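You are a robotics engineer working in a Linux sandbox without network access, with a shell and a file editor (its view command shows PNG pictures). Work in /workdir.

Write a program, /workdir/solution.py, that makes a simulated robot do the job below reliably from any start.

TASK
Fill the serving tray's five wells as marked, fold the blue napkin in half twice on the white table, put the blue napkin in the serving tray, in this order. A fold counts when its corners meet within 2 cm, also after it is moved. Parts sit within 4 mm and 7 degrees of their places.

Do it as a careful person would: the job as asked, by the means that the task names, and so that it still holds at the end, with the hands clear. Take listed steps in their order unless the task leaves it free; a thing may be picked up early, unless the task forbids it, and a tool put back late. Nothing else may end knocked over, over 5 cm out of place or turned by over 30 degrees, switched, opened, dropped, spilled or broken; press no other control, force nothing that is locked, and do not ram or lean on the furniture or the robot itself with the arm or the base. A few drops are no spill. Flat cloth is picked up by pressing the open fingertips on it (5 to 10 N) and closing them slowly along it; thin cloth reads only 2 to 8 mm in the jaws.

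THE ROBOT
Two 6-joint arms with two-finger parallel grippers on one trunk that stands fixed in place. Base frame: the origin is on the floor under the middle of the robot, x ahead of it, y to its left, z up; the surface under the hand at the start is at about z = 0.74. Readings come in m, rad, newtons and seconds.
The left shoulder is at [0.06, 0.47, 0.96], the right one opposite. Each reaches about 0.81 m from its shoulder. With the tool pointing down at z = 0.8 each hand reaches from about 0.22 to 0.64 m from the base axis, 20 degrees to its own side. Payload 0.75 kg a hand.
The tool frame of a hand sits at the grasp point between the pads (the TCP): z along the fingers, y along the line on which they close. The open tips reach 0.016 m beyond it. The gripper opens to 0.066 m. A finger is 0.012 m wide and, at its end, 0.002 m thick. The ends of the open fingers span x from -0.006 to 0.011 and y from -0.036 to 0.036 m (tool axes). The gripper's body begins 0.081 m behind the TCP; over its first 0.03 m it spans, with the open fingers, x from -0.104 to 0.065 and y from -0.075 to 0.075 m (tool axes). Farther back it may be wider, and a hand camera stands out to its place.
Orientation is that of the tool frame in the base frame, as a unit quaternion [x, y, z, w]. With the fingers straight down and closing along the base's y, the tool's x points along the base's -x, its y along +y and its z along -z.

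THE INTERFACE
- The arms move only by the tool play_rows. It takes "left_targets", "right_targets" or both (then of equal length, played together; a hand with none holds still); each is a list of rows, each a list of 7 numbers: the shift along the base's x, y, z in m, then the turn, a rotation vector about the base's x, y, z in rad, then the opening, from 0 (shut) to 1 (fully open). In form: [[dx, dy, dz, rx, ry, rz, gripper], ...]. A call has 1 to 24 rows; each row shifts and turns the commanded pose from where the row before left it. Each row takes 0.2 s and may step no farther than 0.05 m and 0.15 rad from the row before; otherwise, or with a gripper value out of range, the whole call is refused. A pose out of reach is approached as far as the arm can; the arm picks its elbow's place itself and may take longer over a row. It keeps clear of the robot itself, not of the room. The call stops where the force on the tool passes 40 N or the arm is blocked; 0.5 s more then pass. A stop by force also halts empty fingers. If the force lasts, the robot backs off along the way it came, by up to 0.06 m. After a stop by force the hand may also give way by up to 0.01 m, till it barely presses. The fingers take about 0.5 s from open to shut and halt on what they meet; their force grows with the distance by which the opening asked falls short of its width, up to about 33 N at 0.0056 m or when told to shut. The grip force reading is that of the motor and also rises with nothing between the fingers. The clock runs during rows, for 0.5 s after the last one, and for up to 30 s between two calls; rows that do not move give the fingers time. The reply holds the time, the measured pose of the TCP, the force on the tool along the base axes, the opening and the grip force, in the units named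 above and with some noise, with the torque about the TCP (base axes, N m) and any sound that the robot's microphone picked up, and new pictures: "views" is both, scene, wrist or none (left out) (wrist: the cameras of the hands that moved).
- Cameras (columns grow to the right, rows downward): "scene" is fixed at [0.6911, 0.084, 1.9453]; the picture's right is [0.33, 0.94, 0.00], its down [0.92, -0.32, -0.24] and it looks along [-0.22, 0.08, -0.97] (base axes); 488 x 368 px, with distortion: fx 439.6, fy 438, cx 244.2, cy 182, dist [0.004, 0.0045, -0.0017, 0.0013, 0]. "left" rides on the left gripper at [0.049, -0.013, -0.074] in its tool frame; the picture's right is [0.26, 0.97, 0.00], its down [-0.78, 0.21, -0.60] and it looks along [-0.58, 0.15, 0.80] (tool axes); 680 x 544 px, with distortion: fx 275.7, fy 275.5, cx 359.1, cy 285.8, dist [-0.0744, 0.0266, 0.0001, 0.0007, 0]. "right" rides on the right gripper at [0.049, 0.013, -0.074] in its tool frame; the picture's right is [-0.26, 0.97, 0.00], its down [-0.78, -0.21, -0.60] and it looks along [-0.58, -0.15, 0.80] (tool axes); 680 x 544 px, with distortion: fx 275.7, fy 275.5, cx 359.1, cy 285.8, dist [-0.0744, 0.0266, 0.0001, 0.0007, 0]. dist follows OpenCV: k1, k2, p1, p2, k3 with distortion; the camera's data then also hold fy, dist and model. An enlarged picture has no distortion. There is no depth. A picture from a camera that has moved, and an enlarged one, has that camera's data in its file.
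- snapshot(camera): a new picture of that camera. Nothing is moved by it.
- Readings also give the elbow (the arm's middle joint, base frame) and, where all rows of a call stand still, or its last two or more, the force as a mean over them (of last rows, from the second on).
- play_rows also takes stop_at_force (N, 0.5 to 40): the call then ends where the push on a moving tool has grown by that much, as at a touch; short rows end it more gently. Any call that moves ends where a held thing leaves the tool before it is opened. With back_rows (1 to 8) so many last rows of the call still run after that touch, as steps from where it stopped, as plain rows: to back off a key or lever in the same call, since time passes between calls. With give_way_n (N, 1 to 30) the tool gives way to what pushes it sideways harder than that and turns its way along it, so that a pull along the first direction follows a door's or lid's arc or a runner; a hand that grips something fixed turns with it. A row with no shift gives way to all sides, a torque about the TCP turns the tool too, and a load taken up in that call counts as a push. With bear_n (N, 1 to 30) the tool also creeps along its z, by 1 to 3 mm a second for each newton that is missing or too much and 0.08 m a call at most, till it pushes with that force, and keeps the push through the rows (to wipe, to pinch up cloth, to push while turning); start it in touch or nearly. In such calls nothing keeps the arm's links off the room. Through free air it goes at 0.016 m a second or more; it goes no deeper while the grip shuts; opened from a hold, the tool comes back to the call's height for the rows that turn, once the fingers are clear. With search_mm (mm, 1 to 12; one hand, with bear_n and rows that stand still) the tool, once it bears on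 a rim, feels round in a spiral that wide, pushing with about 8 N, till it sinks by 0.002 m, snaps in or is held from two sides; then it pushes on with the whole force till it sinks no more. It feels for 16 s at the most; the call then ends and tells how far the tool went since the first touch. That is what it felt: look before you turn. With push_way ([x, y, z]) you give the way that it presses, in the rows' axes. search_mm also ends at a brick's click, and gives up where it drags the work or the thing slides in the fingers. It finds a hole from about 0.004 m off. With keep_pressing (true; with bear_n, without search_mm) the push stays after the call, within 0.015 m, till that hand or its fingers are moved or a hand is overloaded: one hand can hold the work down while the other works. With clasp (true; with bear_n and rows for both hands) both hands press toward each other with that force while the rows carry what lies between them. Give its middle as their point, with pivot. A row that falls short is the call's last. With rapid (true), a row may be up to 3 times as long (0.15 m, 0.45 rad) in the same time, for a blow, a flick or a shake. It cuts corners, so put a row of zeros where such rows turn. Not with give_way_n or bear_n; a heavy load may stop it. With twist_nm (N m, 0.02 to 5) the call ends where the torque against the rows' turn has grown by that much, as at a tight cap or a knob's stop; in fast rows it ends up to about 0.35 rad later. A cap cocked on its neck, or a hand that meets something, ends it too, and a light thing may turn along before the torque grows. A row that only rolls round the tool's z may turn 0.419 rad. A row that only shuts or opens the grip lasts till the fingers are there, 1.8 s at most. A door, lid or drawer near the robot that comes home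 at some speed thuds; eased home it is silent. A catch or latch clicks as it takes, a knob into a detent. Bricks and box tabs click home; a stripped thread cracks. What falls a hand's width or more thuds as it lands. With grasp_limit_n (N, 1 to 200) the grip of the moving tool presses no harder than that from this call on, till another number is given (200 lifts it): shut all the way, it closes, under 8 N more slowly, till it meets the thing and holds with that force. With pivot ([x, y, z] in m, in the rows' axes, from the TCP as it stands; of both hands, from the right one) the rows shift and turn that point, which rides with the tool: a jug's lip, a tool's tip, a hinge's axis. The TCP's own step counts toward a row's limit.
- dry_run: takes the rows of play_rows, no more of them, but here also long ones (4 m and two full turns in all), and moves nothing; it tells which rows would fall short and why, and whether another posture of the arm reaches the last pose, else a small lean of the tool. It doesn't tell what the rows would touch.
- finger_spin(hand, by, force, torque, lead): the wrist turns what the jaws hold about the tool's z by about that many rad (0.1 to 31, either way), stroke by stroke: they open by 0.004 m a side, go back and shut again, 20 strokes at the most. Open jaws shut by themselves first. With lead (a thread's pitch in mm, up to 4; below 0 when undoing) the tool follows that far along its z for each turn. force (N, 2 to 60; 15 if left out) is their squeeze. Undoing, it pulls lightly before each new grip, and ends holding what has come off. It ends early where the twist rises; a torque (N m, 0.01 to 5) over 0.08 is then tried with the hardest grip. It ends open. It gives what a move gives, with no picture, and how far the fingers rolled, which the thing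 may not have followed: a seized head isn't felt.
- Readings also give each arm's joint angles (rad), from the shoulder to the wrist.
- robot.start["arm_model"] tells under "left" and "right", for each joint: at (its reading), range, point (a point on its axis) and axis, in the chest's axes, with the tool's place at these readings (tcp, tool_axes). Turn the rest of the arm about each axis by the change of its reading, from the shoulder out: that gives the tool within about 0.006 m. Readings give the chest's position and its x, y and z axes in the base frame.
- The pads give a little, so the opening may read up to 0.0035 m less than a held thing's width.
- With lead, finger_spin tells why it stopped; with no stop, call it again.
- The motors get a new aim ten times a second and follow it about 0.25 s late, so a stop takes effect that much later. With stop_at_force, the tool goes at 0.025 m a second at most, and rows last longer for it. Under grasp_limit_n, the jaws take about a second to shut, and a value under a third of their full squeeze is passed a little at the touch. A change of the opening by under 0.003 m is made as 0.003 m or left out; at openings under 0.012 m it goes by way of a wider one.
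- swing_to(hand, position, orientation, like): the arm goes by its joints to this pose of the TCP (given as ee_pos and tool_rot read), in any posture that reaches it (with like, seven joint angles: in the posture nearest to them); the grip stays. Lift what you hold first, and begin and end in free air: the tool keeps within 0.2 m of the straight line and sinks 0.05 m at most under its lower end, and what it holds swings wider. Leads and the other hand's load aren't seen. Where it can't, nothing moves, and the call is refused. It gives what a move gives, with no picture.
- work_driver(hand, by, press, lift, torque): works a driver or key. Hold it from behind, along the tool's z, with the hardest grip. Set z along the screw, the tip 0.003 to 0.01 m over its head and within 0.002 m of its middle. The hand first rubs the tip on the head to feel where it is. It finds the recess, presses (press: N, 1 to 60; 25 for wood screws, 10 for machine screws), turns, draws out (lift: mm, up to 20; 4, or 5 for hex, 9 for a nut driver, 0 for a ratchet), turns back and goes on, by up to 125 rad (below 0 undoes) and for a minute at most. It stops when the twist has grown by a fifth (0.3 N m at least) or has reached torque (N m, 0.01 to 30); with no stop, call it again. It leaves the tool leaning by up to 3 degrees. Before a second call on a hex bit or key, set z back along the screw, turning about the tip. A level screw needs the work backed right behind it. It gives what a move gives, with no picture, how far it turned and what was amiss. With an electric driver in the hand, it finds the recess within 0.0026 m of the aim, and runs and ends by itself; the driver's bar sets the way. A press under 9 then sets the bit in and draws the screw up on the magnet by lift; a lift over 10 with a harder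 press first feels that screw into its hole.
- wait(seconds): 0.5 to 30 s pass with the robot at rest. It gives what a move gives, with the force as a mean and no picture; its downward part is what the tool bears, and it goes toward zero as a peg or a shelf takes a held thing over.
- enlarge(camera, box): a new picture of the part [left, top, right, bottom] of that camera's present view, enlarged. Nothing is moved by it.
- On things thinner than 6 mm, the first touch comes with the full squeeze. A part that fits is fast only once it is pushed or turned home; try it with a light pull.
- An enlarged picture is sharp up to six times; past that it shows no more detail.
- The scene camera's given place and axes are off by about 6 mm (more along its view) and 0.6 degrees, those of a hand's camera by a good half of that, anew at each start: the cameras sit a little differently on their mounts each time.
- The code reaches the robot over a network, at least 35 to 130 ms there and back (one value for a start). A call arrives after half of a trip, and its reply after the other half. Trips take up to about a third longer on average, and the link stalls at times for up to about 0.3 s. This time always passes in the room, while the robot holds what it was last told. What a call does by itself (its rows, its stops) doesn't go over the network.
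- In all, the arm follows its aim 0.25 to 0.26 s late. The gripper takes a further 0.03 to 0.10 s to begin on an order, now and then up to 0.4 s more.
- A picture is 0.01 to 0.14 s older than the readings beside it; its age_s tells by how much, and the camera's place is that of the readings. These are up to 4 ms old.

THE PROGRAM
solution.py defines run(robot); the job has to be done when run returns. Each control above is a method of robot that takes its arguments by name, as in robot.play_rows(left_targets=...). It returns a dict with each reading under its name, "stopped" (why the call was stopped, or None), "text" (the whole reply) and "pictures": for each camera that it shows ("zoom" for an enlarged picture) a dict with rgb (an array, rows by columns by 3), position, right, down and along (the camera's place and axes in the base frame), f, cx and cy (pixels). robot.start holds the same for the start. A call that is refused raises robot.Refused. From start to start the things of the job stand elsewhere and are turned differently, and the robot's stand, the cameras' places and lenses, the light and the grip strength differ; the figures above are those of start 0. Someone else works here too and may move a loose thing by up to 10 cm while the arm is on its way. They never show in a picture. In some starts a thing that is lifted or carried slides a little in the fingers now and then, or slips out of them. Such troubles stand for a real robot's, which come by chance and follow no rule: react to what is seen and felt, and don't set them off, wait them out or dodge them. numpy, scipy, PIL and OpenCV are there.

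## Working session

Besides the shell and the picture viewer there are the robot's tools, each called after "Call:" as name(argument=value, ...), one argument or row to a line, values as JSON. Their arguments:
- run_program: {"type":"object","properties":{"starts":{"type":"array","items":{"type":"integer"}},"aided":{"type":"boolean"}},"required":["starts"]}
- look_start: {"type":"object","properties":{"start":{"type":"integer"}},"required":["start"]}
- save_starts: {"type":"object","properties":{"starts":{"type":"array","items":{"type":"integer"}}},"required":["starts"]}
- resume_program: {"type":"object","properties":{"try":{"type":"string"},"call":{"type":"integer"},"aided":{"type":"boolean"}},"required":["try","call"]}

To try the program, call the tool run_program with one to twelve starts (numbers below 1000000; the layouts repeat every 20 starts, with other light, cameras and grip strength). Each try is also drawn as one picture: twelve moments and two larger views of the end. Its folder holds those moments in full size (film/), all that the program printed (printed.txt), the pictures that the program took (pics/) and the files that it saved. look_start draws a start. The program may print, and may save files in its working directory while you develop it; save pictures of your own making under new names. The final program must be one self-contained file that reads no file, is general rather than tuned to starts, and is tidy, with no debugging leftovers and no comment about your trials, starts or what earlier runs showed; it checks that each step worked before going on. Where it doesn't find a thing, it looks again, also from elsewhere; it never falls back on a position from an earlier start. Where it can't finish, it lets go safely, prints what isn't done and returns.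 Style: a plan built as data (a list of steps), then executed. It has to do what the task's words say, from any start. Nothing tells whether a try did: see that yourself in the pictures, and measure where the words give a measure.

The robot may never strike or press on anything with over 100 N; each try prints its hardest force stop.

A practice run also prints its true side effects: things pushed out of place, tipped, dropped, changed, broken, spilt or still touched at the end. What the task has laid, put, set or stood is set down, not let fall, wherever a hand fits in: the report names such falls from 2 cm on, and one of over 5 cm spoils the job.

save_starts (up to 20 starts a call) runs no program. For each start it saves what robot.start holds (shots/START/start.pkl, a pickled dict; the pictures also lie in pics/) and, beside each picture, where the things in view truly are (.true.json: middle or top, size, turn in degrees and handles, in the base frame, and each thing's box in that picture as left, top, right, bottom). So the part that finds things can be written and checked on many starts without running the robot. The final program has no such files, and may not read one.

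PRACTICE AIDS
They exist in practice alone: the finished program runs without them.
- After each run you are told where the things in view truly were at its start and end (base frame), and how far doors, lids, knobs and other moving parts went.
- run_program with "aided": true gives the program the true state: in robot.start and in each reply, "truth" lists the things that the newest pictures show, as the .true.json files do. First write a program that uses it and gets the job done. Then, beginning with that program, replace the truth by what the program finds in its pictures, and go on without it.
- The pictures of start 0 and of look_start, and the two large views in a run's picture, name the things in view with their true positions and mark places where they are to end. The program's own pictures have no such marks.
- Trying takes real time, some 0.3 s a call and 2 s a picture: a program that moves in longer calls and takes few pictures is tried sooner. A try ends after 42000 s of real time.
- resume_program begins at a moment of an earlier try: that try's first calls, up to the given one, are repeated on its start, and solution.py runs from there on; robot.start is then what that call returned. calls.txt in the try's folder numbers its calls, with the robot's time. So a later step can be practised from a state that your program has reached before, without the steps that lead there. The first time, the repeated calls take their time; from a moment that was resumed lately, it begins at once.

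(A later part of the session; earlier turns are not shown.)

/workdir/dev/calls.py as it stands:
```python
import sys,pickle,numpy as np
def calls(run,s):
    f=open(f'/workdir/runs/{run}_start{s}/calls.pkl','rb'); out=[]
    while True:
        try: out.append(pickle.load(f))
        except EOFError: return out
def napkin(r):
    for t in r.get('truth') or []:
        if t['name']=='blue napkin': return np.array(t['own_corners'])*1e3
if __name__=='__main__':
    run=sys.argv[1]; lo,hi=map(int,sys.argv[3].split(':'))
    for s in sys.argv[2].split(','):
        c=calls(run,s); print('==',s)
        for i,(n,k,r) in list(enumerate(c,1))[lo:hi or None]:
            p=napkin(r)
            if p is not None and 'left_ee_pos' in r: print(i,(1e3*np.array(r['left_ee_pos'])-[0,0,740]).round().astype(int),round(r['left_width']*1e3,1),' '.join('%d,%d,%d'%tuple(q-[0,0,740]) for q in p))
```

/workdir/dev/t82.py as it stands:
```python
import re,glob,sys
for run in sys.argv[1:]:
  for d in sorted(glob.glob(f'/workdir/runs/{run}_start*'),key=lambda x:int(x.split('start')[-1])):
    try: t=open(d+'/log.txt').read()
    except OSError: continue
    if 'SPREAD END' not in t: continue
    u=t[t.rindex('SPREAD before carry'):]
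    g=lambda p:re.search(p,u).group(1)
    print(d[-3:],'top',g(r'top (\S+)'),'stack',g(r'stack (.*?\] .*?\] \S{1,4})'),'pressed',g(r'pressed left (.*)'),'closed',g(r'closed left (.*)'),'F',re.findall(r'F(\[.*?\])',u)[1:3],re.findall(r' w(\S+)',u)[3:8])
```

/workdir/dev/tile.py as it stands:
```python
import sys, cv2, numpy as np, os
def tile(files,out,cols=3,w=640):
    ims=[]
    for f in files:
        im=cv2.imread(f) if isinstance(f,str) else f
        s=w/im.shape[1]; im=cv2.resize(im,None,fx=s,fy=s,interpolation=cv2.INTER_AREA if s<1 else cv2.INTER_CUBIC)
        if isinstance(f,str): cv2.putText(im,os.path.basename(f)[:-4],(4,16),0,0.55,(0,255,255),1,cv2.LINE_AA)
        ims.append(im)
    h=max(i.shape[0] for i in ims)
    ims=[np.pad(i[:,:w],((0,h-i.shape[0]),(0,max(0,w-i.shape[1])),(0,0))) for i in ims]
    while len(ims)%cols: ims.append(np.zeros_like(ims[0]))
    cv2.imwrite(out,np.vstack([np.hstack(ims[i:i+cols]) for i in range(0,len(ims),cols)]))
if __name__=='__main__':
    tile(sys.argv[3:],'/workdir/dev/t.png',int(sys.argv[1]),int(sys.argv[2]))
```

```bash
cd /workdir && python3 dev/t82.py 054 056 057 2>&1 | sed 's/  */ /g; s/\[ /[/g' | awk '{print}' | sort -t'H' -k2 -n | cut -c1-260
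```

```text
219 top 0.767 stack [452, -16] [189, 180] 3.75 pressed [-2.9 0.8 2. ] [0.4 0.1 -0.4] closed [-0.3 3.7 4.2] [0.5 0.3 -0.3] WIDTH 2.4 F ['[2. -1. 3.]', '[-0. 1. 6.]'] ['2.4', '2.4', '2.4', '2.4', '2.4']
213 top 0.766 stack [456, -15] [187, 188] 14.8 pressed [2. -1.6 2. ] [-0.4 -0.6 0.2] closed [5.5 1.3 5.3] [-0.6 -0.5 0.2] WIDTH 3.9 F ['[-8. 8. 3.]', '[-1. 2. 6.]'] ['3.9', '3.5', '3.5', '3.5', '3.5']
209 top 0.765 stack [454, -6] [187, 189] 14.6 pressed [1.8 -2. 3. ] [-0.3 -0.4 0.1] closed [4.4 -0.9 6.9] [-0.5 -0.6 0.2] WIDTH 6.9 F ['[-7. 8. 3.]', '[-1. 2. 6.]'] ['6.9', '5.3', '5.3', '5.2', '5.5']
214 top 0.769 stack [434, -7] [191, 181] 17.1 pressed [0.3 -0.7 2.2] [-0.2 0.1 -0.2] closed [3.3 -1.7 4.1] [-0.5 -0.4 -0.1] WIDTH 7.4 F ['[-6. 8. 2.]', '[-5. 6. 6.]'] ['7.4', '4.2', '4.2', '4.2', '5.1']
203 top 0.77 stack [471, -23] [191, 185] 8.74 pressed [-0.7 1.4 1.4] [0.2 0.2 0.3] closed [5.6 1.3 3.8] [-0.6 -0.6 0.2] WIDTH 7.6 F ['[-8. 7. 3.]', '[-7. 7. 6.]'] ['7.6', '5.6', '5.6', '5.6', '5.6']
221 top 0.767 stack [459, -1] [189, 184] 13.0 pressed [0.5 -0.7 1.7] [0.1 0. 0.2] closed [3.8 1. 3.5] [-0.4 -0.3 -0.2] WIDTH 8.1 F ['[-8. 8. 3.]', '[-5. 5. 6.]'] ['8.1', '7.1', '7.1', '7.1', '7.4']
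210 top 0.765 stack [444, -3] [189, 182] 22.6 pressed [0.9 -0.4 3. ] [0.1 0.1 0.3] closed [2.9 -0.4 4.7] [-0.2 -0.2 0.3] WIDTH 8.4 F ['[-7. 8. 3.]', '[-3. 4. 6.]'] ['8.4', '7.8', '7.6', '7.6', '7.8']
208 top 0.765 stack [446, -18] [187, 187] 11.3 pressed [-0.6 0.4 2.7] [0.3 -0.1 -0.1] closed [4. 0.6 4.5] [-0.3 -0.5 -0. ] WIDTH 8.8 F ['[-7. 8. 2.]', '[-7. 8. 6.]'] ['8.8', '8.0', '8.0', '8.0', '8.4']
218 top 0.764 stack [450, 4] [184, 183] 4.55 pressed [0.5 0.6 1.1] [0.3 0.1 0.1] closed [4.3 0.9 2.2] [-0.4 -0. 0. ] WIDTH 8.8 F ['[-7. 7. 3.]', '[-5. 6. 6.]'] ['8.8', '8.2', '8.5', '8.5', '8.5']
122 top 0.769 stack [476, -5] [188, 185] 9.46 pressed [-0.7 0.2 1.7] [0.1 0.4 -0. ] closed [3.3 0.3 2.2] [-0.3 -0.3 -0. ] WIDTH 9.0 F ['[-8. 8. 3.]', '[-7. 7. 6.]'] ['9.0', '8.0', '8.0', '8.0', '8.0']
206 top 0.763 stack [446, -49] [188, 192] 3.09 pressed [-1.8 0.8 4. ] [0.2 0.7 -0.1] closed [2.6 0.4 5.4] [-0.2 -0.2 0.4] WIDTH 9.8 F ['[-8. 8. 2.]', '[-7. 8. 6.]'] ['9.8', '9.5', '9.4', '9.4', '9.4']
127 top 0.769 stack [473, 2] [186, 186] 7.72 pressed [2.2 -2.3 2.4] [-0.1 -0.3 -0.1] closed [3.2 0.9 3.5] [-0. -0.3 -0.4] WIDTH 10.2 F ['[-8. 9. 2.]', '[0. 0. 6.]'] ['10.2', '10.0', '10.0', '10.0', '10.0']
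205 top 0.766 stack [440, -16] [189, 185] 16.6 pressed [-0.7 0.4 2.7] [0.2 0.1 0.2] closed [1.8 2.1 3.8] [0.2 0. 0.1] WIDTH 10.3 F ['[-3. 2. 3.]', '[-3. 3. 6.]'] ['10.3', '10.1', '10.1', '10.1', '10.1']
125 top 0.763 stack [445, -10] [187, 186] 10.7 pressed [2.9 -2.7 2.9] [-0.3 -0.9 -0.3] closed [3.4 0.6 3.5] [-0.1 -0.5 -0. ] WIDTH 10.4 F ['[-8. 9. 3.]', '[-0. 1. 6.]'] ['10.4', '10.0', '10.0', '10.0', '10.0']
123 top 0.767 stack [464, -16] [188, 183] 10.8 pressed [1.2 0.9 1.6] [-0. 0.1 -0. ] closed [5.1 2.7 2.6] [-0.2 -0.5 0.1] WIDTH 10.5 F ['[-8. 7. 2.]', '[-4. 4. 6.]'] ['10.5', '9.0', '9.0', '9.0', '8.8']
134 top 0.766 stack [459, -2] [187, 181] 14.7 pressed [-1.2 0.1 2.5] [0.3 0.1 0. ] closed [1.2 2.5 3.5] [0.2 0.2 -0. ] WIDTH 10.5 F ['[-2. 1. 2.]', '[-1. 2. 6.]'] ['10.5', '8.6', '8.6', '8.6', '8.6']
226 top 0.765 stack [449, -16] [189, 182] 5.00 pressed [-1.7 -0.6 3.3] [0. 0.4 -0.3] closed [3.7 -0.5 4.7] [-0.4 -0.5 -0. ] WIDTH 10.5 F ['[-8. 7. 3.]', '[-7. 7. 6.]'] ['10.5', '10.3', '10.3', '10.3', '10.3']
131 top 0.765 stack [432, -15] [187, 178] 18.8 pressed [-2.3 2.4 1.2] [0.7 0.3 -0.2] closed [-0.5 3.8 2.9] [0.6 0.4 -0.3] WIDTH 10.6 F ['[1. -1. 3.]', '[-1. 2. 6.]'] ['10.6', '10.4', '8.6', '8.6', '8.6']
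154 top 0.767 stack [438, 6] [188, 180] 6.56 pressed [-0.7 1.6 1.9] [0.3 0.2 0. ] closed [4.1 1.5 3. ] [-0.1 -0.3 0.1] WIDTH 10.6 F ['[-8. 7. 2.]', '[-7. 8. 6.]'] ['10.6', '10.3', '10.3', '10.3', '10.3']
201 top 0.766 stack [439, -8] [189, 185] 6.70 pressed [0.9 -0.6 1.6] [-0. -0.1 0.1] closed [4.3 2. 2.7] [-0.4 -0.4 -0.2] WIDTH 10.7 F ['[-9. 9. 3.]', '[-5. 6. 6.]'] ['10.7', '10.4', '10.4', '10.4', '10.4']
130 top 0.764 stack [440, -21] [187, 183] 17.4 pressed [-3. 3.5 3.3] [1.1 0.7 0.1] closed [0.5 3.6 5.5] [0.7 0.2 0.1] WIDTH 10.9 F ['[0. 0. 4.]', '[-3. 4. 6.]'] ['10.9', '10.9', '10.9', '10.9', '10.6']
133 top 0.765 stack [459, 3] [188, 180] 13.9 pressed [1.7 -1.2 1.9] [-0.1 -0.1 0.1] closed [2.7 1.2 2.8] [-0.1 -0.3 -0.1] WIDTH 10.9 F ['[-5. 6. 2.]', '[-1. 2. 6.]'] ['10.9', '10.9', '10.9', '10.9', '10.9']
200 top 0.764 stack [441, -12] [186, 179] 15.7 pressed [-0.4 -2.8 1.8] [-0.3 -0.2 -0.2] closed [2.6 2.8 2.7] [0.1 -0.3 -0.1] WIDTH 10.9 F ['[-4. 6. 2.]', '[-0. 1. 6.]'] ['10.9', '10.9', '10.5', '10.9', '10.9']
207 top 0.765 stack [448, -14] [188, 185] 3.44 pressed [-2.9 2.8 2.3] [0.6 0.7 -0.1] closed [1.4 3.5 3.6] [0.1 0.2 -0.3] WIDTH 10.9 F ['[-2. 3. 2.]', '[-7. 7. 6.]'] ['10.9', '10.6', '10.2', '10.2', '10.6']
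211 top 0.766 stack [451, -8] [188, 183] 12.3 pressed [-0. -1.2 3.7] [0.1 -0.2 0.2] closed [2.3 2.6 4.5] [0.2 -0.3 -0.3] WIDTH 10.9 F ['[-4. 5. 3.]', '[-1. 1. 6.]'] ['10.9', '10.6', '10.6', '10.6', '10.6']
217 top 0.766 stack [441, -8] [190, 185] 22.5 pressed [-0.2 0.6 2.2] [0.1 0.4 -0.1] closed [1.8 0.3 3. ] [-0. -0.5 -0.3] WIDTH 10.9 F ['[-6. 9. 4.]', '[-6. 8. 6.]'] ['10.9', '10.5', '10.4', '10.5', '10.5']
222 top 0.767 stack [470, -8] [187, 184] 12.0 pressed [0.2 0.4 1.7] [0. 0.1 0.2] closed [3.7 2.1 2.4] [-0. -0.3 -0.3] WIDTH 10.9 F ['[-9. 8. 3.]', '[-7. 7. 6.]'] ['10.9', '10.7', '10.5', '10.7', '10.7']
136 top 0.767 stack [450, -8] [188, 181] 19.3 pressed [-0.2 0.5 1.8] [0.4 -0. 0.2] closed [1.4 1.9 3.1] [0.4 0.1 0.1] WIDTH 11.0 F ['[-5. 4. 2.]', '[-2. 3. 6.]'] ['11.0', '10.3', '10.3', '10.3', '10.3']
204 top 0.763 stack [427, 17] [188, 183] 14.2 pressed [0.7 -2.2 2. ] [-0.5 0. -0.2] closed [3.2 1.7 2.3] [-0.4 0.2 -0.3] WIDTH 11.0 F ['[-7. 9. 2.]', '[-3. 3. 6.]'] ['11.0', '10.7', '10.7', '10.7', '10.5']
220 top 0.766 stack [465, -22] [189, 185] 17.9 pressed [0.1 0.4 3. ] [0.2 -0.1 0.1] closed [3.3 1. 4. ] [-0.1 -0.1 -0.3] WIDTH 11.0 F ['[-8. 8. 2.]', '[-6. 6. 6.]'] ['11.0', '9.8', '9.8', '9.8', '9.8']
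202 top 0.761 stack [466, -22] [187, 180] 19.9 pressed [-0.6 -0.1 0.9] [-0. 0.6 -0.1] closed [6.9 3.7 2. ] [-0.1 0.1 0.2] WIDTH 11.2 F ['[-7. 7. 2.]', '[-7. 6. 6.]'] ['11.2', '10.4', '10.1', '10.4', '10.4']
212 top 0.766 stack [456, -19] [187, 185] 17.4 pressed [-1.1 1.4 2.7] [0.4 0.2 -0. ] closed [3.8 2.4 4.2] [0. -0.3 0.1] WIDTH 11.2 F ['[-7. 6. 2.]', '[-7. 8. 6.]'] ['11.2', '11.1', '11.1', '11.1', '11.1']
```

```bash
cd /workdir && cat dev/pic2.py; grep -n -B3 -A1 GATHERED runs/057_start214/log.txt | head -12 | cut -c1-200; grep -n -B3 GATHERED runs/057_start215/log.txt | head -5 | cut -c1-200;  grep -n -B3 GATHERED runs/057_start212/log.txt | head -5 | cut -c1-200; ls runs/057_start214/pics | head -0; ls runs/057_start214/pics | wc -l
```

```text
"""usage: pic2.py COLS WIDTH run:starts:kind:call,call ... (pictures by my call number, nearest at or after)"""
import sys, glob, os, cv2, numpy as np; sys.path.insert(0,'/workdir/dev')
from tile import tile
from calls import calls
def files(run,s,kind):
    d=f'/workdir/runs/{run}_start{s}/pics/'
    ids=sorted({int(os.path.basename(x).split('_')[0]) for x in glob.glob(d+'*.png')})[1:]
    withpics=[i for i,(n,k,r) in enumerate(calls(run,s),1) if n in('snapshot','enlarge') or k.get('views') not in (None,'none')]
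    if len(ids)!=len(withpics): print('count mismatch',len(ids),len(withpics))
    return {c:f for c,i in zip(withpics,ids) for f in [f'{d}{i:03d}_{kind}.png'] if os.path.exists(f)}
if __name__=='__main__':
    ims=[]
    for a in sys.argv[3:]:
        run,starts,kind,idx=a.split(':')
        for s in starts.split(','):
            fs=files(run,s,kind)
            for i in map(int,idx.split(',')):
                c=min(x for x in fs if x>=i) if i>=0 else sorted(fs)[i]
                im=cv2.LUT(cv2.imread(fs[c]),((np.arange(256)/255)**0.8*255).astype('uint8')); cv2.putText(im,f's{s} {c} {kind}',(4,24),0,0.8*im.shape[1]/680,(0,255,255),2,cv2.LINE_AA); ims.append(im)
    tile(ims,'/workdir/dev/t.png',int(sys.argv[1]),int(sys.argv[2]))
661-    closed left [-1.1 -3.9  1.9] [-0.6 -0.5 -0.6] WIDTH 1.6
662-    closed right [ 0.6 -0.4  1.5] [ 0.3 -0.  -0.3] WIDTH 1.9
663-    NAPKIN closed [[250, 122, 741], [289, -240, 741], [609, -211, 741], [568, 150, 741]] 0.755 0.92 d03 d12 d01 d23 d02 d13 319 321 364 363 490 480
664:GATHERED [364, 363] [208, 38]
665-[204] t=393.0 (560) | l [409.6  93.5 758. ] e[0.4 1.1 0.1] F[-2.  4.  7.] w47.0 | r [ 441.  -208.7  757.7] e[ 1.6 -0.7  0.2] F[0. 0. 5.] w46.7 
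--
680-    closed left [0.8 2.8 2. ] [0.  0.2 0.5] WIDTH 1.9
681-    closed right [ 0.9 -0.1  1.4] [ 0.  -0.2  0.1] WIDTH 3.5
682-    NAPKIN closed [[245, 121, 741], [286, -240, 741], [606, -212, 741], [565, 149, 741]] 0.756 0.93 d03 d12 d01 d23 d02 d13 321 321 363 363 491 479
683:GATHERED [357, 356] [229, 31]
684-[215] t=414.1 (606) | l [403.  102.5 758.1] e[ 0.8 -1.1  0.1] F[ 4. -5.  8.] w46.1 | r [ 434.7 -211.1  757.5] e[ 0.3 -1.4  0.1] F[-3. -3.  6.] w46.4 
--
291-    closed left [-0.6  1.1  0.8] [ 0.2 -0.1 -0.2] WIDTH 2.3
292-    closed right [-0.6 -1.1  0.1] [ 0.1  0.  -0.4] WIDTH 2.0
293-    NAPKIN closed [[330, 169, 741], [329, -194, 741], [648, -204, 741], [654, 159, 741]] 0.755 0.92 d03 d12 d01 d23 d02 d13 324 319 363 363 490 480
294:GATHERED [361, 361] [253, 40]
--
288-    closed left [1.2 2.4 3. ] [0.1 0.3 0. ] WIDTH 2.0
289-    closed right [-1.   0.7  4.1] [-0.1 -0.1 -0.4] WIDTH 3.9
290-    NAPKIN closed [[253, 21, 741], [330, -334, 741], [647, -273, 741], [571, 83, 741]] 0.756 0.93 d03 d12 d01 d23 d02 d13 324 323 363 364 492 482
291:GATHERED [366, 367] [37, 37]
596
```

```bash
cd /workdir && grep -n -B8 GATHERED runs/057_start215/log.txt | grep '\[' | head -3 | cut -c1-80; grep -n -B8 GATHERED runs/057_start212/log.txt | grep -E '^[0-9]+-\[' | head -3 | cut -c1-80; grep -n -B8 GATHERED runs/057_start219/log.txt | grep -E '^[0-9]+-\[' | cut -c1-80;  grep -n -B8 GATHERED runs/057_start214/log.txt | grep -E '^[0-9]+-\[' | head -2 | cut -c1-80
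```

```text
286-[78] t=152.2 (211) | l [498.4 134.4 765.6] e[-0.5 -0.5  0.1] F[ 1. -1.  3.] 
287-[79] t=155.4 (220) | l [499.7 134.4 756.8] e[ 0.8 -0.4 -8.7] F[-2.  1.  7.] 
288-    pressed left [-1.2  0.6  0.8] [ 0.2  0.3 -0.4]
283-[83] t=148.7 (229) | r [ 484.3 -300.4  856.7] e[1.3 0.5 1.5] F[-1.  1. -4.] 
284-[84] t=150.0 (233) | r [ 483.3 -298.3  769.4] e[ 1.2 -0.5  3.6] F[2. 0. 3.] 
285-[85] t=152.4 (241) | r [ 482.9 -297.9  759.9] e[ 0.7  0.  -6. ] F[-2. -1.  7
278-[83] t=158.5 (225) | l [499.8  85.6 766.9] e[-2.6 -1.3  1. ] F[-14.  10.   3
279-[84] t=160.9 (231) | l [505.2  84.  758.2] e[ 2.9 -2.8 -7.7] F[-8.  6.  6.] 
282-[85] t=186.5 (305) | l [508.7  84.6 758.2] e[3.6 0.6 0. ] F[ 3. -3.  8.] w4.
302-[97] t=210.6 (360) | l [509.6  86.9 770.8] e[5.2 0.4 4.9] F[ 2. -0.  3.] w47
303-[98] t=213.0 (368) | l [505.3  85.5 758.1] e[ 0.9 -1.  -7.8] F[-0.  1.  7.] 
306-[99] t=224.8 (424) | l [505.2  84.1 758.1] e[-0.1 -1.4  0. ] F[-7.  6.  8.] 
656-[198] t=382.7 (519) | l [412.5  94.7 856. ] e[ 3.1 -4.1  3.2] F[-1. -0. -5.]
657-[199] t=384.1 (523) | l [413.7  93.5 771.8] e[ 3.4 -1.6  5.8] F[ 1. -0.  2.]
```

```bash
cd /workdir && python3 dev/pic2.py 4 400 057:215:zoom:80 057:212:zoom:86 057:219:zoom:99 057:214:zoom:201
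```

```text
(no output)
```

View /workdir/dev/t.png

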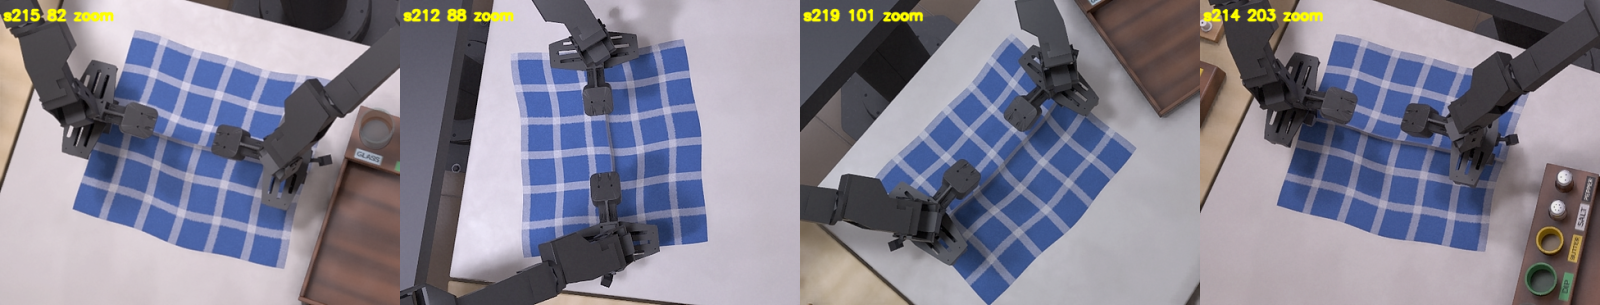

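```bash
cd /workdir && awk '/STEP take the folded/,0' runs/057_start216/log.txt | grep -v bearings | cut -c1-230 | head -70
```

```text
STEP take the folded napkin's open corner 147
[148] t=266.9 (455) | r [ 238.9 -499.  1000.2] e[0.3 0.4 0.9] F[ 3.  0. -0.] w20.4 
[151] t=271.0 (470) | r [ 434.1 -139.7  852. ] e[-1.1  1.3  1.5] F[-10.  -9.   0.] w60.4 
[152] t=272.4 (474) | r [ 435.2 -142.4  769.4] e[ 1.2 -0.4  1.8] F[0. 2. 3.] w60.4 
[153] t=275.0 (482) | r [ 435.5 -142.3  760.3] e[ 1.4 -0.3 -7.3] F[-3. -2.  7.] w60.4 
    pressed right [-0.4 -1.3  4.3] [-0.   0.5  0.4]
AT pinned tip off [-4, 4, 3] corners from goal [[156, 39, 1], [149, -327, 1], [150, -330, 2], [137, 38, 2]] top 0.758 w 1.8
[154] t=277.0 (490) | l [356.9  29.5 777. ] e[ 1.1  0.9 -0.2] F[ 1. -1.  3.] w55.4 
AT open tip off [2, 1, 0] corners from goal [[157, 40, 1], [149, -327, 1], [150, -330, 2], [139, 38, 2]] top 0.758 w 55.4
[155] t=280.9 (506) | l [458.3  37.7 777.5] e[-1.9 -1.2  0.1] F[-6.  5.  4.] w55.4 
AT slid tip off [-1, -1, 1] corners from goal [[53, 30, 2], [44, -335, 1], [45, -338, 2], [37, 28, 4]] top 0.763 w 55.4
[156] t=283.8 (517) | l [457.5  40.1 777.3] e[ 0.2  0.6 -0.1] F[-7.  4.  4.] w55.4 
AT round tip off [0, -1, 0] corners from goal [[54, 29, 4], [44, -335, 1], [45, -338, 2], [38, 27, 10]] top 0.756 w 55.4
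[157] t=285.8 (527) | l [456.1  50.4 763.8] e[ 0.1 -2.5  1.5] F[ 3. -3.  2.] w1.9 
AT shut tip off [0, -3, 7] corners from goal [[51, 30, 16], [44, -335, 1], [45, -337, 2], [36, 19, 28]] top 0.77 w 1.9
[158] t=287.2 (531) | r [ 437.6 -141.6  856.1] e[2.  0.7 1.3] F[-1. -1. -5.] w60.4 
STEP fold the napkin in half again 158
[159] t=291.0 (543) | r [ 239.  -499.3 1003.5] e[0.2 0.3 4.1] F[ 5. -1.  2.] w60.4 
    held [45, 30, -11]
[162] t=292.6 (550) | r [ 240.1 -498.9 1000.2] e[1.3 0.8 0.7] F[1. 1. 4.] w60.4 
AT seen tip off [-45, -29, 11] corners from goal [[6, 3, 15], [1, -363, 1], [2, -365, 2], [-9, -7, 27]] top 0.768 w 2.0
[165] t=297.3 (568) | r [308.6  35.7 842.5] e[1.2 0.5 2.5] F[-2. -5.  2.] w51.4 
[166] t=298.6 (572) | r [336.6  50.  777.7] e[ 0.  -1.4  2.7] F[ -4. -10.   5.] w51.4 
[167] t=301.4 (584) | r [336.1  53.8 760.9] e[ -0.7   2.5 -14.2] F[ -4. -10.   7.] w51.1 
    pressed right [-1.3  1.2  1.9] [-0.3  0.3  0.2]
[168] t=304.8 (601) | r [349.6  44.8 761.3] e[-2.3 15.6  1.2] F[ 2. 10.  7.] w2.0 
    closed right [-3.  16.7  3.4] [ 1.2 -1.1  1.8] WIDTH 2.0
    NAPKIN closed [[526, 88, 752], [515, -268, 741], [516, -270, 742], [513, 74, 767]] 0.768 0.49 d03 d12 d01 d23 d02 d13 24 2 356 345 358 343
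    hands 45 [-103, 9, -3] [-109.  -37.  -18.] [-76.  26.  97.]
[169] t=306.1 (607) | r [360.5  20.3 784.8] e[  5.7 -11.6  -9.3] F[ 3.  8. -7.] w2.0 
    test lift 2.0
[170] t=307.4 (613) | r [359.1  20.8 795.7] e[  6.  -11.4  -8.6] F[-1. -1. -5.] w2.0 | l [454.7  51.2 798.1] e[-0.3 -0.  -3.1] F[ 7. -5. -7.] w1.8 
    hands 47 [-93, -15, -6] [-114.  -39.  -12.] [-60.  30.  82.]
[171] t=309.8 (625) | r [356.5 121.5 931.5] e[ 4.3 -9.6 -3.8] F[ -6. -17.  -0.] w2.0 | l [453.6 150.9 940. ] e[-1.6  0.7 -0.7] F[ 8. -4. -4.] w1.8 
    hands 54 [-93, -13, -11] [-128.  -53.   -2.] [-40.  50.  60.]
AT drawn tip off [-53, 217, 188] corners from goal [[-9, 258, 183], [-2, 3, 1], [0, 1, 2], [-15, 236, 206]] top 0.946 w 1.8
    yaw 4.950157491033007 0.7179396526616553
[174] t=313.1 (642) | r [371.5 -20.5 813.9] e[  6.  -10.2  -7.4] F[ 5. 10. -5.] w2.0 | l [469.3  23.6 820.3] e[-0.9  1.6 -0.8] F[-7.  6.  3.] w1.8 
    hands 56 [-96, -29, -10] [-119.  -36.    0.] [-66.  22.  83.]
AT half tip off [-47, 89, 69] corners from goal [[-6, 131, 66], [-2, 2, 1], [0, 0, 2], [-11, 110, 86]] top 0.827 w 1.8
    end slid -2
[176] t=315.4 (654) | r [373.9 -64.9 769. ] e[ 4.1 -4.1  0.6] F[1. 3. 4.] w2.0 | l [476.4 -33.8 768.6] e[ 1.7 -2.1  3.4] F[-8.  8.  5.] w1.9 
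    hands 47 [-101, -16, -3] [-122.  -34.    7.] [-106.   18.  122.]
AT laid tip off [-45, 31, 17] corners from goal [[-3, 72, 15], [-3, 0, 1], [-1, -2, 2], [-8, 50, 34]] top 0.774 w 1.9
[177] t=316.9 (662) | r [385.5 -85.4 765. ] e[-0.9 -3.  -4.8] F[ 4.  6. -8.] w44.0 
    NAPKIN opened [[537, 11, 753], [543, -57, 741], [545, -58, 742], [535, -11, 771]] 0.782 0.25 d03 d12 d01 d23 d02 d13 28 2 69 56 70 55
[178] t=318.7 (670) | r [388.8 -90.  841.9] e[ 2.1 -7.4 -8. ] F[-0. -1. -5.] w44.0 
[179] t=322.1 (685) | r [ 243.4 -509.   992.6] e[ 4.3 -9.1 -6.6] F[-0.  2. -5.] w44.0 
[180] t=323.5 (691) | l [478.  -48.2 781.5] e[ 0.1  1.9 -2.5] F[-8.  9.  4.] w45.7 
    NAPKIN opened [[540, 11, 757], [545, -56, 741], [547, -58, 742], [546, -70, 742]] 0.777 0.26 d03 d12 d01 d23 d02 d13 83 3 69 12 71 14
[181] t=325.7 (698) | l [482.4 -94.2 860.2] e[ 1.2  0.1 -2.9] F[ 2. -1. -4.] w45.7 
SPREAD left off 103 [[3, 16, 101], [-1, 1, 1], [1, -1, 2], [6, -12, 2]] at [529, -69] top 0.851 0.23
[182] t=327.7 (704) | l [456.8 152.5 942.4] e[1.8 2.3 1.7] F[ 8. -4. -2.] w45.7 
[183] t=331.2 (707) | l [360.  251.2 998.6] e[ 0.   0.7 -0.3] F[ 5. -3. -1.] w45.7 
[184] t=335.1 (709) | l [239.6 559.2 999. ] e[ 0.6 -1.   0.1] F[-3. -3. -3.] w45.7 | r [ 240.6 -502.7  998.4] e[ 1.6 -3.  -0.9] F[ 5. -2.  2.] w44.0 
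    square [200, 190]
STEP lay the napkin in the tray 186
[187] t=336.7 (711) | l [238.9 560.7 998.7] e[-0.2  0.4 -0.2] F[-1. -1. -4.] w45.7 | r [ 240.1 -500.4  999. ] e[ 1.1 -0.7 -0.4] F[ 6. -2.  2.] w44.0 
    tray fit 338 0.79 [ 0.7  1.2 -0.6  0.   0.  13.4]
    seated? butter pot 0.69 [-0.7 -0.7]
    seated? dip pot 0.7 [ 1.  -0.5]
    seated? salt shaker 0.8 [-0.2  1.2]
    seated? pepper shaker 0.69 [-0.3 -0.7]
    seated? juice glass 0.46 [-0.2 -0.3]
[190] t=338.7 (714) | l [238.7 560.8 999.2] e[-0.4  0.5  0.3] F[2. 3. 0.] w45.7 | r [ 238.8 -500.8  999.8] e[-0.2 -1.1  0.4] F[ 5. -2.  2.] w44.0 
    square [200, 190]
SPREAD before carry 97 [[-36, 71, 27], [-1, 1, 1], [1, -1, 2], [8, -11, 1]] at [529, -69] top 0.769 0.27
    stack [435, -4] [200, 190] 11.72512620097243
[193] t=342.9 (718) | l [419.1  85.5 854.8] e[-0.2 -0.7  1.4] F[-7.  7.  1.] w48.7 
[194] t=346.8 (720) | l [236.2 559.4 998.8] e[-2.9 -0.8 -0.1] F[ 0. -1. -5.] w48.7 | r [ 239.5 -500.6  998.3] e[ 0.5 -0.9 -1.1] F[-4. -1. -2.] w44.0 
```

```bash
cd /workdir && cat dev/calls.py; grep -l "def pic\|def load" dev/*.py | head; cat dev/t84.py | head -30; cat dev/e23.py dev/e22.py; cat dev/clean.py; cat dev/build.sh
```

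```text
import sys,pickle,numpy as np
def calls(run,s):
    f=open(f'/workdir/runs/{run}_start{s}/calls.pkl','rb'); out=[]
    while True:
        try: out.append(pickle.load(f))
        except EOFError: return out
def napkin(r):
    for t in r.get('truth') or []:
        if t['name']=='blue napkin': return np.array(t['own_corners'])*1e3
if __name__=='__main__':
    run=sys.argv[1]; lo,hi=map(int,sys.argv[3].split(':'))
    for s in sys.argv[2].split(','):
        c=calls(run,s); print('==',s)
        for i,(n,k,r) in list(enumerate(c,1))[lo:hi or None]:
            p=napkin(r)
            if p is not None and 'left_ee_pos' in r: print(i,(1e3*np.array(r['left_ee_pos'])-[0,0,740]).round().astype(int),round(r['left_width']*1e3,1),' '.join('%d,%d,%d'%tuple(q-[0,0,740]) for q in p))
dev/offl.py
dev/replay.py
dev/sq.py
dev/synth.py
dev/t42.py
dev/util.py
import re,glob,sys
import numpy as np
np.set_printoptions(precision=1,suppress=True,linewidth=220)
R=[];N=[]
for run in sys.argv[1:]:
  for d in sorted(glob.glob(f'/workdir/runs/{run}_start*'),key=lambda x:int(x.split('start')[-1])):
    try: t=open(d+'/log.txt').read()
    except OSError: continue
    if 'NAPKIN hanging' not in t or 'SPREAD fold1' not in t or 'AT shut' not in t: continue
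    F=lambda s:np.array(s.split(),float)
    u=t[:t.index('NAPKIN laid')]; last=[l for l in u.split('\n') if l.startswith('[')][-1]
    L=re.search(r'l \[(.*?)\] e\[(.*?)\] F\[(.*?)\] w(\S+) \| r \[(.*?)\] e\[(.*?)\] F\[(.*?)\] w(\S+)',last)
    c=np.array(eval(re.search(r'SPREAD fold1 \d+ (\[\[.*?\]\])',t).group(1)))
    if abs(c[1,1]-c[2,1]-4)>4: continue
    k=np.array(eval(re.search(r'NAPKIN laid (\[\[.*?\]\])',t).group(1))); h=np.array(eval(re.search(r'NAPKIN hanging (\[\[.*?\]\])',t).group(1)))
    sh=np.array(eval(re.search(r'AT shut.*?goal (\[\[.*?\]\])',t).group(1))); m=re.search(r'SPREAD left off \d+ (\[\[.*?\]\])',t); lo=np.array(eval(m.group(1))) if m else sh
    R.append(np.r_[int(d.split('start')[-1])%20,1e3*float(re.search(r'left_y (\S+)',t).group(1)),(c[0]-c[3])[0],(k[0]-k[3])[0],(sh[0]-sh[3])[0],(lo[0]-lo[3])[0],(h[0]-h[3])[[0,2]],h[0,2]-740,F(L.group(1))-[0,0,740],F(L.group(2)),float(L.group(4)),F(L.group(5))-F(L.group(1))]); N.append(d[-12:].split('/')[-1])
R=np.array(R); names='lay left_y lx laid shut rest hx hz h0 x y z ex ey ez w dx dy dz'.split()
print(len(R),*names); print('mean',R.mean(0)); print('sd',R.std(0))
for k in (2,4,5): print('corr',names[k],dict(zip(names,np.corrcoef(R.T)[k].round(2).tolist())))
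for l in range(20): print(l,R[R[:,0]==l][:,2].astype(int),end='; ')
print()
for n,r in sorted(zip(N,R),key=lambda x:-x[1][2])[:9]: print(n,r)
def trial(robot): drive(robot, lambda s: {}, lambda step: step.action in (fill_well, lay_in_tray, check_tray))
def nip_trial(body, tray, weave):
    V["depths"] = V["depths"][:V.get("tries", 1)]
    try: take_closed_corner(body, weave); print("CAUGHT", round(1e3 * body.right.width, 1))
    except Trouble as t: print("MISSED", t)
def trial(robot): drive(robot, lambda s: {})
"""Builds the clean solution.py from src/ without the development aids."""
import re, glob, sys, json, runpy
DEV = r'(?:note|say|trace|nap|state|spread|map_truth|keep)\(|hands\(body\)'
V = json.load(open("dev/V.json"))
out = []
for path in sorted(glob.glob("src/[a-y]_*.py")):
    for line in open(path).read().split("\n")[:-1]:
        text = line.strip()
        if re.match(rf'(?:for [^:]*: |if [^:]*: )?(?:{DEV})', text) or text.endswith("#D"): continue
        out.append(re.sub(rf'; (?:{DEV}).*$', '', line))
text = "\n".join(out) + "\n"
text = re.sub(r'V\["(\w+)"\]', lambda m: repr(V[m.group(1)]), text)
text = text.replace("except Trouble as t:", "except Trouble:")
target = sys.argv[1] if len(sys.argv) > 1 else "solution.py"
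open(target, "w").write(text)
m = runpy.run_path(target); assert "run" in m
print("clean", len(out), "lines; longest", max(map(len, out)), "; left over:", re.findall(rf'\b(?:{DEV})', text))
#!/bin/bash
cd /workdir; cat src/[a-y]_*.py src/z_dev.py "$@" > solution.py; python3 -m py_compile solution.py && python3 -c "
import runpy; m=runpy.run_path('solution.py'); assert 'run' in m and 'trial' in m; print('built')"
```

```bash
cd /workdir && cat src/a_geom.py
```

```text
"""Fills the serving tray's wells, folds the napkin twice and lays it in the tray."""
import re
from collections import namedtuple
from contextlib import suppress

import cv2
import numpy as np
from scipy import ndimage
from scipy.interpolate import CubicHermiteSpline
from scipy.optimize import least_squares
from scipy.spatial.transform import Rotation

HANDS = ("left", "right")
X, Y, UP = np.eye(3)
TABLE_Z = 0.74


# ---------------------------------------------------------------- geometry

def turn(vector):
    return Rotation.from_rotvec(vector).as_matrix()


def turn_vector(matrix):
    return Rotation.from_matrix(matrix[:3, :3]).as_rotvec()


def pose(position=(0, 0, 0), axes=None):
    result = np.eye(4)
    result[:3, 3] = position
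    if axes is not None:
        result[:3, :3] = axes[:3, :3]
    return result


def inverse(frame):
    return pose(-frame[:3, :3].T @ frame[:3, 3], frame[:3, :3].T)


def apply(frame, points):
    return np.asarray(points, float) @ frame[:3, :3].T + frame[:3, 3]


def nudged(frame, step, pivot=None):
    """The frame shifted by step[:3] and turned by step[3:] about the pivot (default: its origin)."""
    pivot = frame[:3, 3] if pivot is None else pivot
    rotation = turn(step[3:6])
    return pose(pivot + step[:3] + rotation @ (frame[:3, 3] - pivot), rotation @ frame[:3, :3])


def gap(frame, other):
    """The step that takes the frame to the other one."""
    return np.r_[other[:3, 3] - frame[:3, 3], turn_vector(other[:3, :3] @ frame[:3, :3].T)]


def unit(vectors):
    return vectors / (np.linalg.norm(vectors, axis=-1, keepdims=True) + 1e-12)


def heading(vector):
    return np.arctan2(vector[1], vector[0])


def level(angle):
    return np.array([np.cos(angle), np.sin(angle), 0.0])


def wrap(angle):
    return (angle + np.pi) % (2 * np.pi) - np.pi


def pointing_down(yaw, lean=0.0):
    """Tool axes with the hand camera facing along yaw and the fingers leaning that way."""
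    return turn(UP * yaw) @ turn([0, -lean, 0]) @ np.diag([-1.0, 1.0, -1.0])


def grid(*axes):
    return np.stack(np.meshgrid(*axes, indexing="ij"), -1).reshape(-1, len(axes))


# ---------------------------------------------------------------- pictures

class View:
    """A picture together with its lens and the place of its camera."""

    def __init__(self, picture):
        self.rgb = np.asarray(picture["rgb"], np.float32)
        self.size = np.array(self.rgb.shape[1::-1])
        axes = np.stack([picture["right"], picture["down"], picture["along"]], 1)
        self.camera = pose(picture["position"], Rotation.from_matrix(axes).as_matrix())
        self.focal = np.array([picture["f"], picture.get("fy", picture["f"])])
        self.middle = np.array([picture["cx"], picture["cy"]])
        self.dist = np.array(picture.get("dist", np.zeros(5)), float)
        self.hidden = np.zeros(self.rgb.shape[:2], np.uint8)
        self.whites = np.percentile(self.rgb[::4, ::4], 95, axis=(0, 1))
        self.white = self.whites[1]
        self._blurred = {}

    def project(self, points, camera=None):
        local = apply(inverse(self.camera if camera is None else camera), points)
        return self.pixels(local)

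    def pixels(self, local):
        depth = np.maximum(local[..., 2], 0.3 * np.linalg.norm(local, axis=-1))
        x, y = local[..., 0] / depth, local[..., 1] / depth
        k1, k2, p1, p2, k3 = self.dist
        r = x * x + y * y
        gain = 1 + r * (k1 + r * (k2 + r * k3))
        bent = np.stack([x * gain + 2 * p1 * x * y + p2 * (r + 2 * x * x),
                         y * gain + p1 * (r + 2 * y * y) + 2 * p2 * x * y], -1)
        return bent * self.focal + self.middle

    def on_plane(self, pixels, height, camera=None):
        camera = self.camera if camera is None else camera
        flat = (np.asarray(pixels, float).reshape(-1, 1, 2) - self.middle) / self.focal
        flat = cv2.undistortPoints(flat, np.eye(3), self.dist).reshape(-1, 2)
        rays = np.c_[flat, np.ones(len(flat))] @ camera[:3, :3].T
        return camera[:3, 3] + rays * ((height - camera[2, 3]) / rays[:, 2:])

    def sees(self, pixels, margin=3):
        inside = ((pixels > margin) & (pixels < self.size - 1 - margin)).all(-1)
        index = np.clip(pixels, 0, self.size - 1).astype(int)
        return inside & (self.hidden[index[..., 1], index[..., 0]] == 0)

    def colour(self, pixels, blur=0.7):
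        if blur not in self._blurred:
            self._blurred[blur] = cv2.GaussianBlur(self.rgb, (0, 0), blur)
        return sample(self._blurred[blur], pixels)


def sample(image, pixels):
    """The image's values at these pixel positions, interpolated."""
    flat = np.asarray(pixels, np.float32).reshape(-1, 2)
    padded = np.pad(flat, ((0, -len(flat) % 1024 or 1024 * (len(flat) == 0)), (0, 0))).reshape(-1, 1024, 2)
    values = cv2.remap(image, padded, None, cv2.INTER_LINEAR, borderMode=cv2.BORDER_REPLICATE)
    return values.reshape(-1, *image.shape[2:])[:len(flat)].reshape(*np.shape(pixels)[:-1], *image.shape[2:])


class Edges:
    """Points on a thing's edges, each with its direction and its look.

    A look is the change of log colour from the edge's left to its right, then the least brightness of its lighter
    side as a share of the picture's white.
    """

    def __init__(self, points=(), tangents=(), looks=()):
        self.points, self.tangents = np.reshape(points, (-1, 3)), np.reshape(tangents, (-1, 3))
        self.looks = np.reshape(looks, (-1, 4))

    def __len__(self):
        return len(self.points)

    def __add__(self, other):
        return Edges(np.r_[self.points, other.points], np.r_[self.tangents, other.tangents],
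                     np.r_[self.looks, other.looks])

    def __getitem__(self, index):
        return Edges(self.points[index], self.tangents[index], self.looks[index])

    def moved(self, frame):
        return Edges(apply(frame, self.points), self.tangents @ frame[:3, :3].T, self.looks)

    @staticmethod
    def line(start, end, look, count):
        start, end = np.array(start, float), np.array(end, float)
        shares = (np.arange(count)[:, None] + 1) / (count + 1)
        return Edges(start + shares * (end - start), [unit(end - start)] * count, [look] * count)

    @staticmethod
    def circle(middle, radius, look, count):
        angles = np.arange(count) * 2 * np.pi / count
        radial = np.stack([np.cos(angles), np.sin(angles), 0 * angles], 1)
        return Edges(middle + radius * radial, np.cross(UP, radial), [look] * count)

    def in_picture(self, view, camera):
        """Pixel positions, and the unit normals that point to each edge's right."""
        pixels = view.project(self.points, camera)
        along = unit(view.project(self.points + 1e-4 * self.tangents, camera) - pixels)
        return pixels, np.stack([-along[:, 1], along[:, 0]], 1)


def likeness(view, left, right, looks):
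    """Near 1 where the colours left and right of an edge have the expected look, 0 or less where they don't."""
    seen, expected = np.log((right + 8) / (left + 8)), looks[..., :3]
    dot = np.einsum("...i,...i", seen, expected)
    power = (expected ** 2).sum(-1)
    astray = np.maximum(np.einsum("...i,...i", seen, seen) - dot ** 2 / power, 0) / power
    score = np.clip(dot / power, -0.3, 1.0) - 1.5 * np.minimum(np.sqrt(astray), 0.4) * (dot > 0)
    light = np.maximum(left[..., 1], right[..., 1]) >= looks[..., 3] * view.white
    return np.where(light, score, np.minimum(score, 0))


def locate_edges(view, edges, camera, radius):
    """Where each edge lies in the picture, sought along its normal; also which were in view and which were found."""
    pixels, normals = edges.in_picture(view, camera)
    offsets = np.arange(-radius - 2, radius + 2.01, 0.5)
    colours = view.colour(pixels[:, None] + normals[:, None] * offsets[:, None])
    score = likeness(view, colours[:, :-8], colours[:, 8:], edges.looks[:, None])
    slope = np.maximum(((colours[:, 6:-2] - colours[:, 2:-6]) * unit(edges.looks[:, None, :3])).sum(-1), 0)
    offsets = offsets[4:-4]
    merit = np.maximum(score, 0) * np.sqrt(slope) * np.exp(-0.5 * (offsets / (radius + 1)) ** 2)
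    best = merit.argmax(1)
    near = slope * (abs(offsets - offsets[best][:, None]) <= 2)
    weights = np.maximum(near - 0.6 * near.max(1, keepdims=True), 0) + 1e-9 * (offsets == offsets[best][:, None])
    shift = (weights * offsets).sum(1) / weights.sum(1)
    visible = view.sees(pixels + 3 * normals) & view.sees(pixels - 3 * normals)
    found = visible & (score[np.arange(len(best)), best] > 0.25) & (abs(shift) < radius - 0.25)
    return pixels + normals * shift[:, None], normals, visible, found


class Fit:
    """Parameters refined till a model's edges lie on those of a picture.

    edges_at(parameters) gives the edges and camera_at(parameters) the camera's pose among them. The parameters are
    scaled so that each is expected to be about 1 or less, and are held toward zero by that much.
    """

    def __init__(self, view, edges_at, camera_at, guess, radii=(8, 5, 3, 3)):
        x = np.array(guess, float)
        for radius in radii:
            targets, normals, visible, found = locate_edges(view, edges_at(x), camera_at(x), radius)

            def misfit(y):
                return ((view.project(edges_at(y).points, camera_at(y)) - targets) * normals).sum(1)[found]

            errors = misfit(x)
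            slopes = np.stack([(misfit(x + 1e-3 * row) - errors) * 1e3 for row in np.eye(len(x))], 1)
            for _ in range(4):
                weights = 1 / (1 + (errors / (0.25 * radius)) ** 2) / 1.5 ** 2
                normal = slopes.T @ (slopes * weights[:, None]) + np.eye(len(x))
                x -= np.linalg.solve(normal, slopes.T @ (weights * errors) + x)
                errors = misfit(x)
        self.x, self.covariance = x, np.linalg.inv(normal)
        self.count = int((abs(errors) < 1.2).sum())
        self.share = self.count / max(visible.sum(), 1)


def best_camera(view, edges, camera, pivot, steps, width):
    """Of the camera's poses after these steps about the pivot, the one under which the edges match best."""
    edges = edges[view.sees(view.project(edges.points, camera), -20)]
    if len(edges) < 10:
        return camera
    edges = edges[::len(edges) // 200 + 1]
    _, normals = edges.in_picture(view, camera)
    scores = []
    for chunk in np.array_split(steps, len(steps) // 400 + 1):
        turns = Rotation.from_rotvec(chunk[:, 3:]).as_matrix()
        places = pivot + chunk[:, :3] + turns @ (camera[:3, 3] - pivot)
        pixels = view.pixels((edges.points - places[:, None]) @ (turns @ camera[:3, :3]))
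        left, right = (view.colour(pixels + side * width * normals, width / 2) for side in (-1, 1))
        scores.append((likeness(view, left, right, edges.looks) * view.sees(pixels)).sum(1))
    return nudged(camera, steps[np.concatenate(scores).argmax()], pivot)
```

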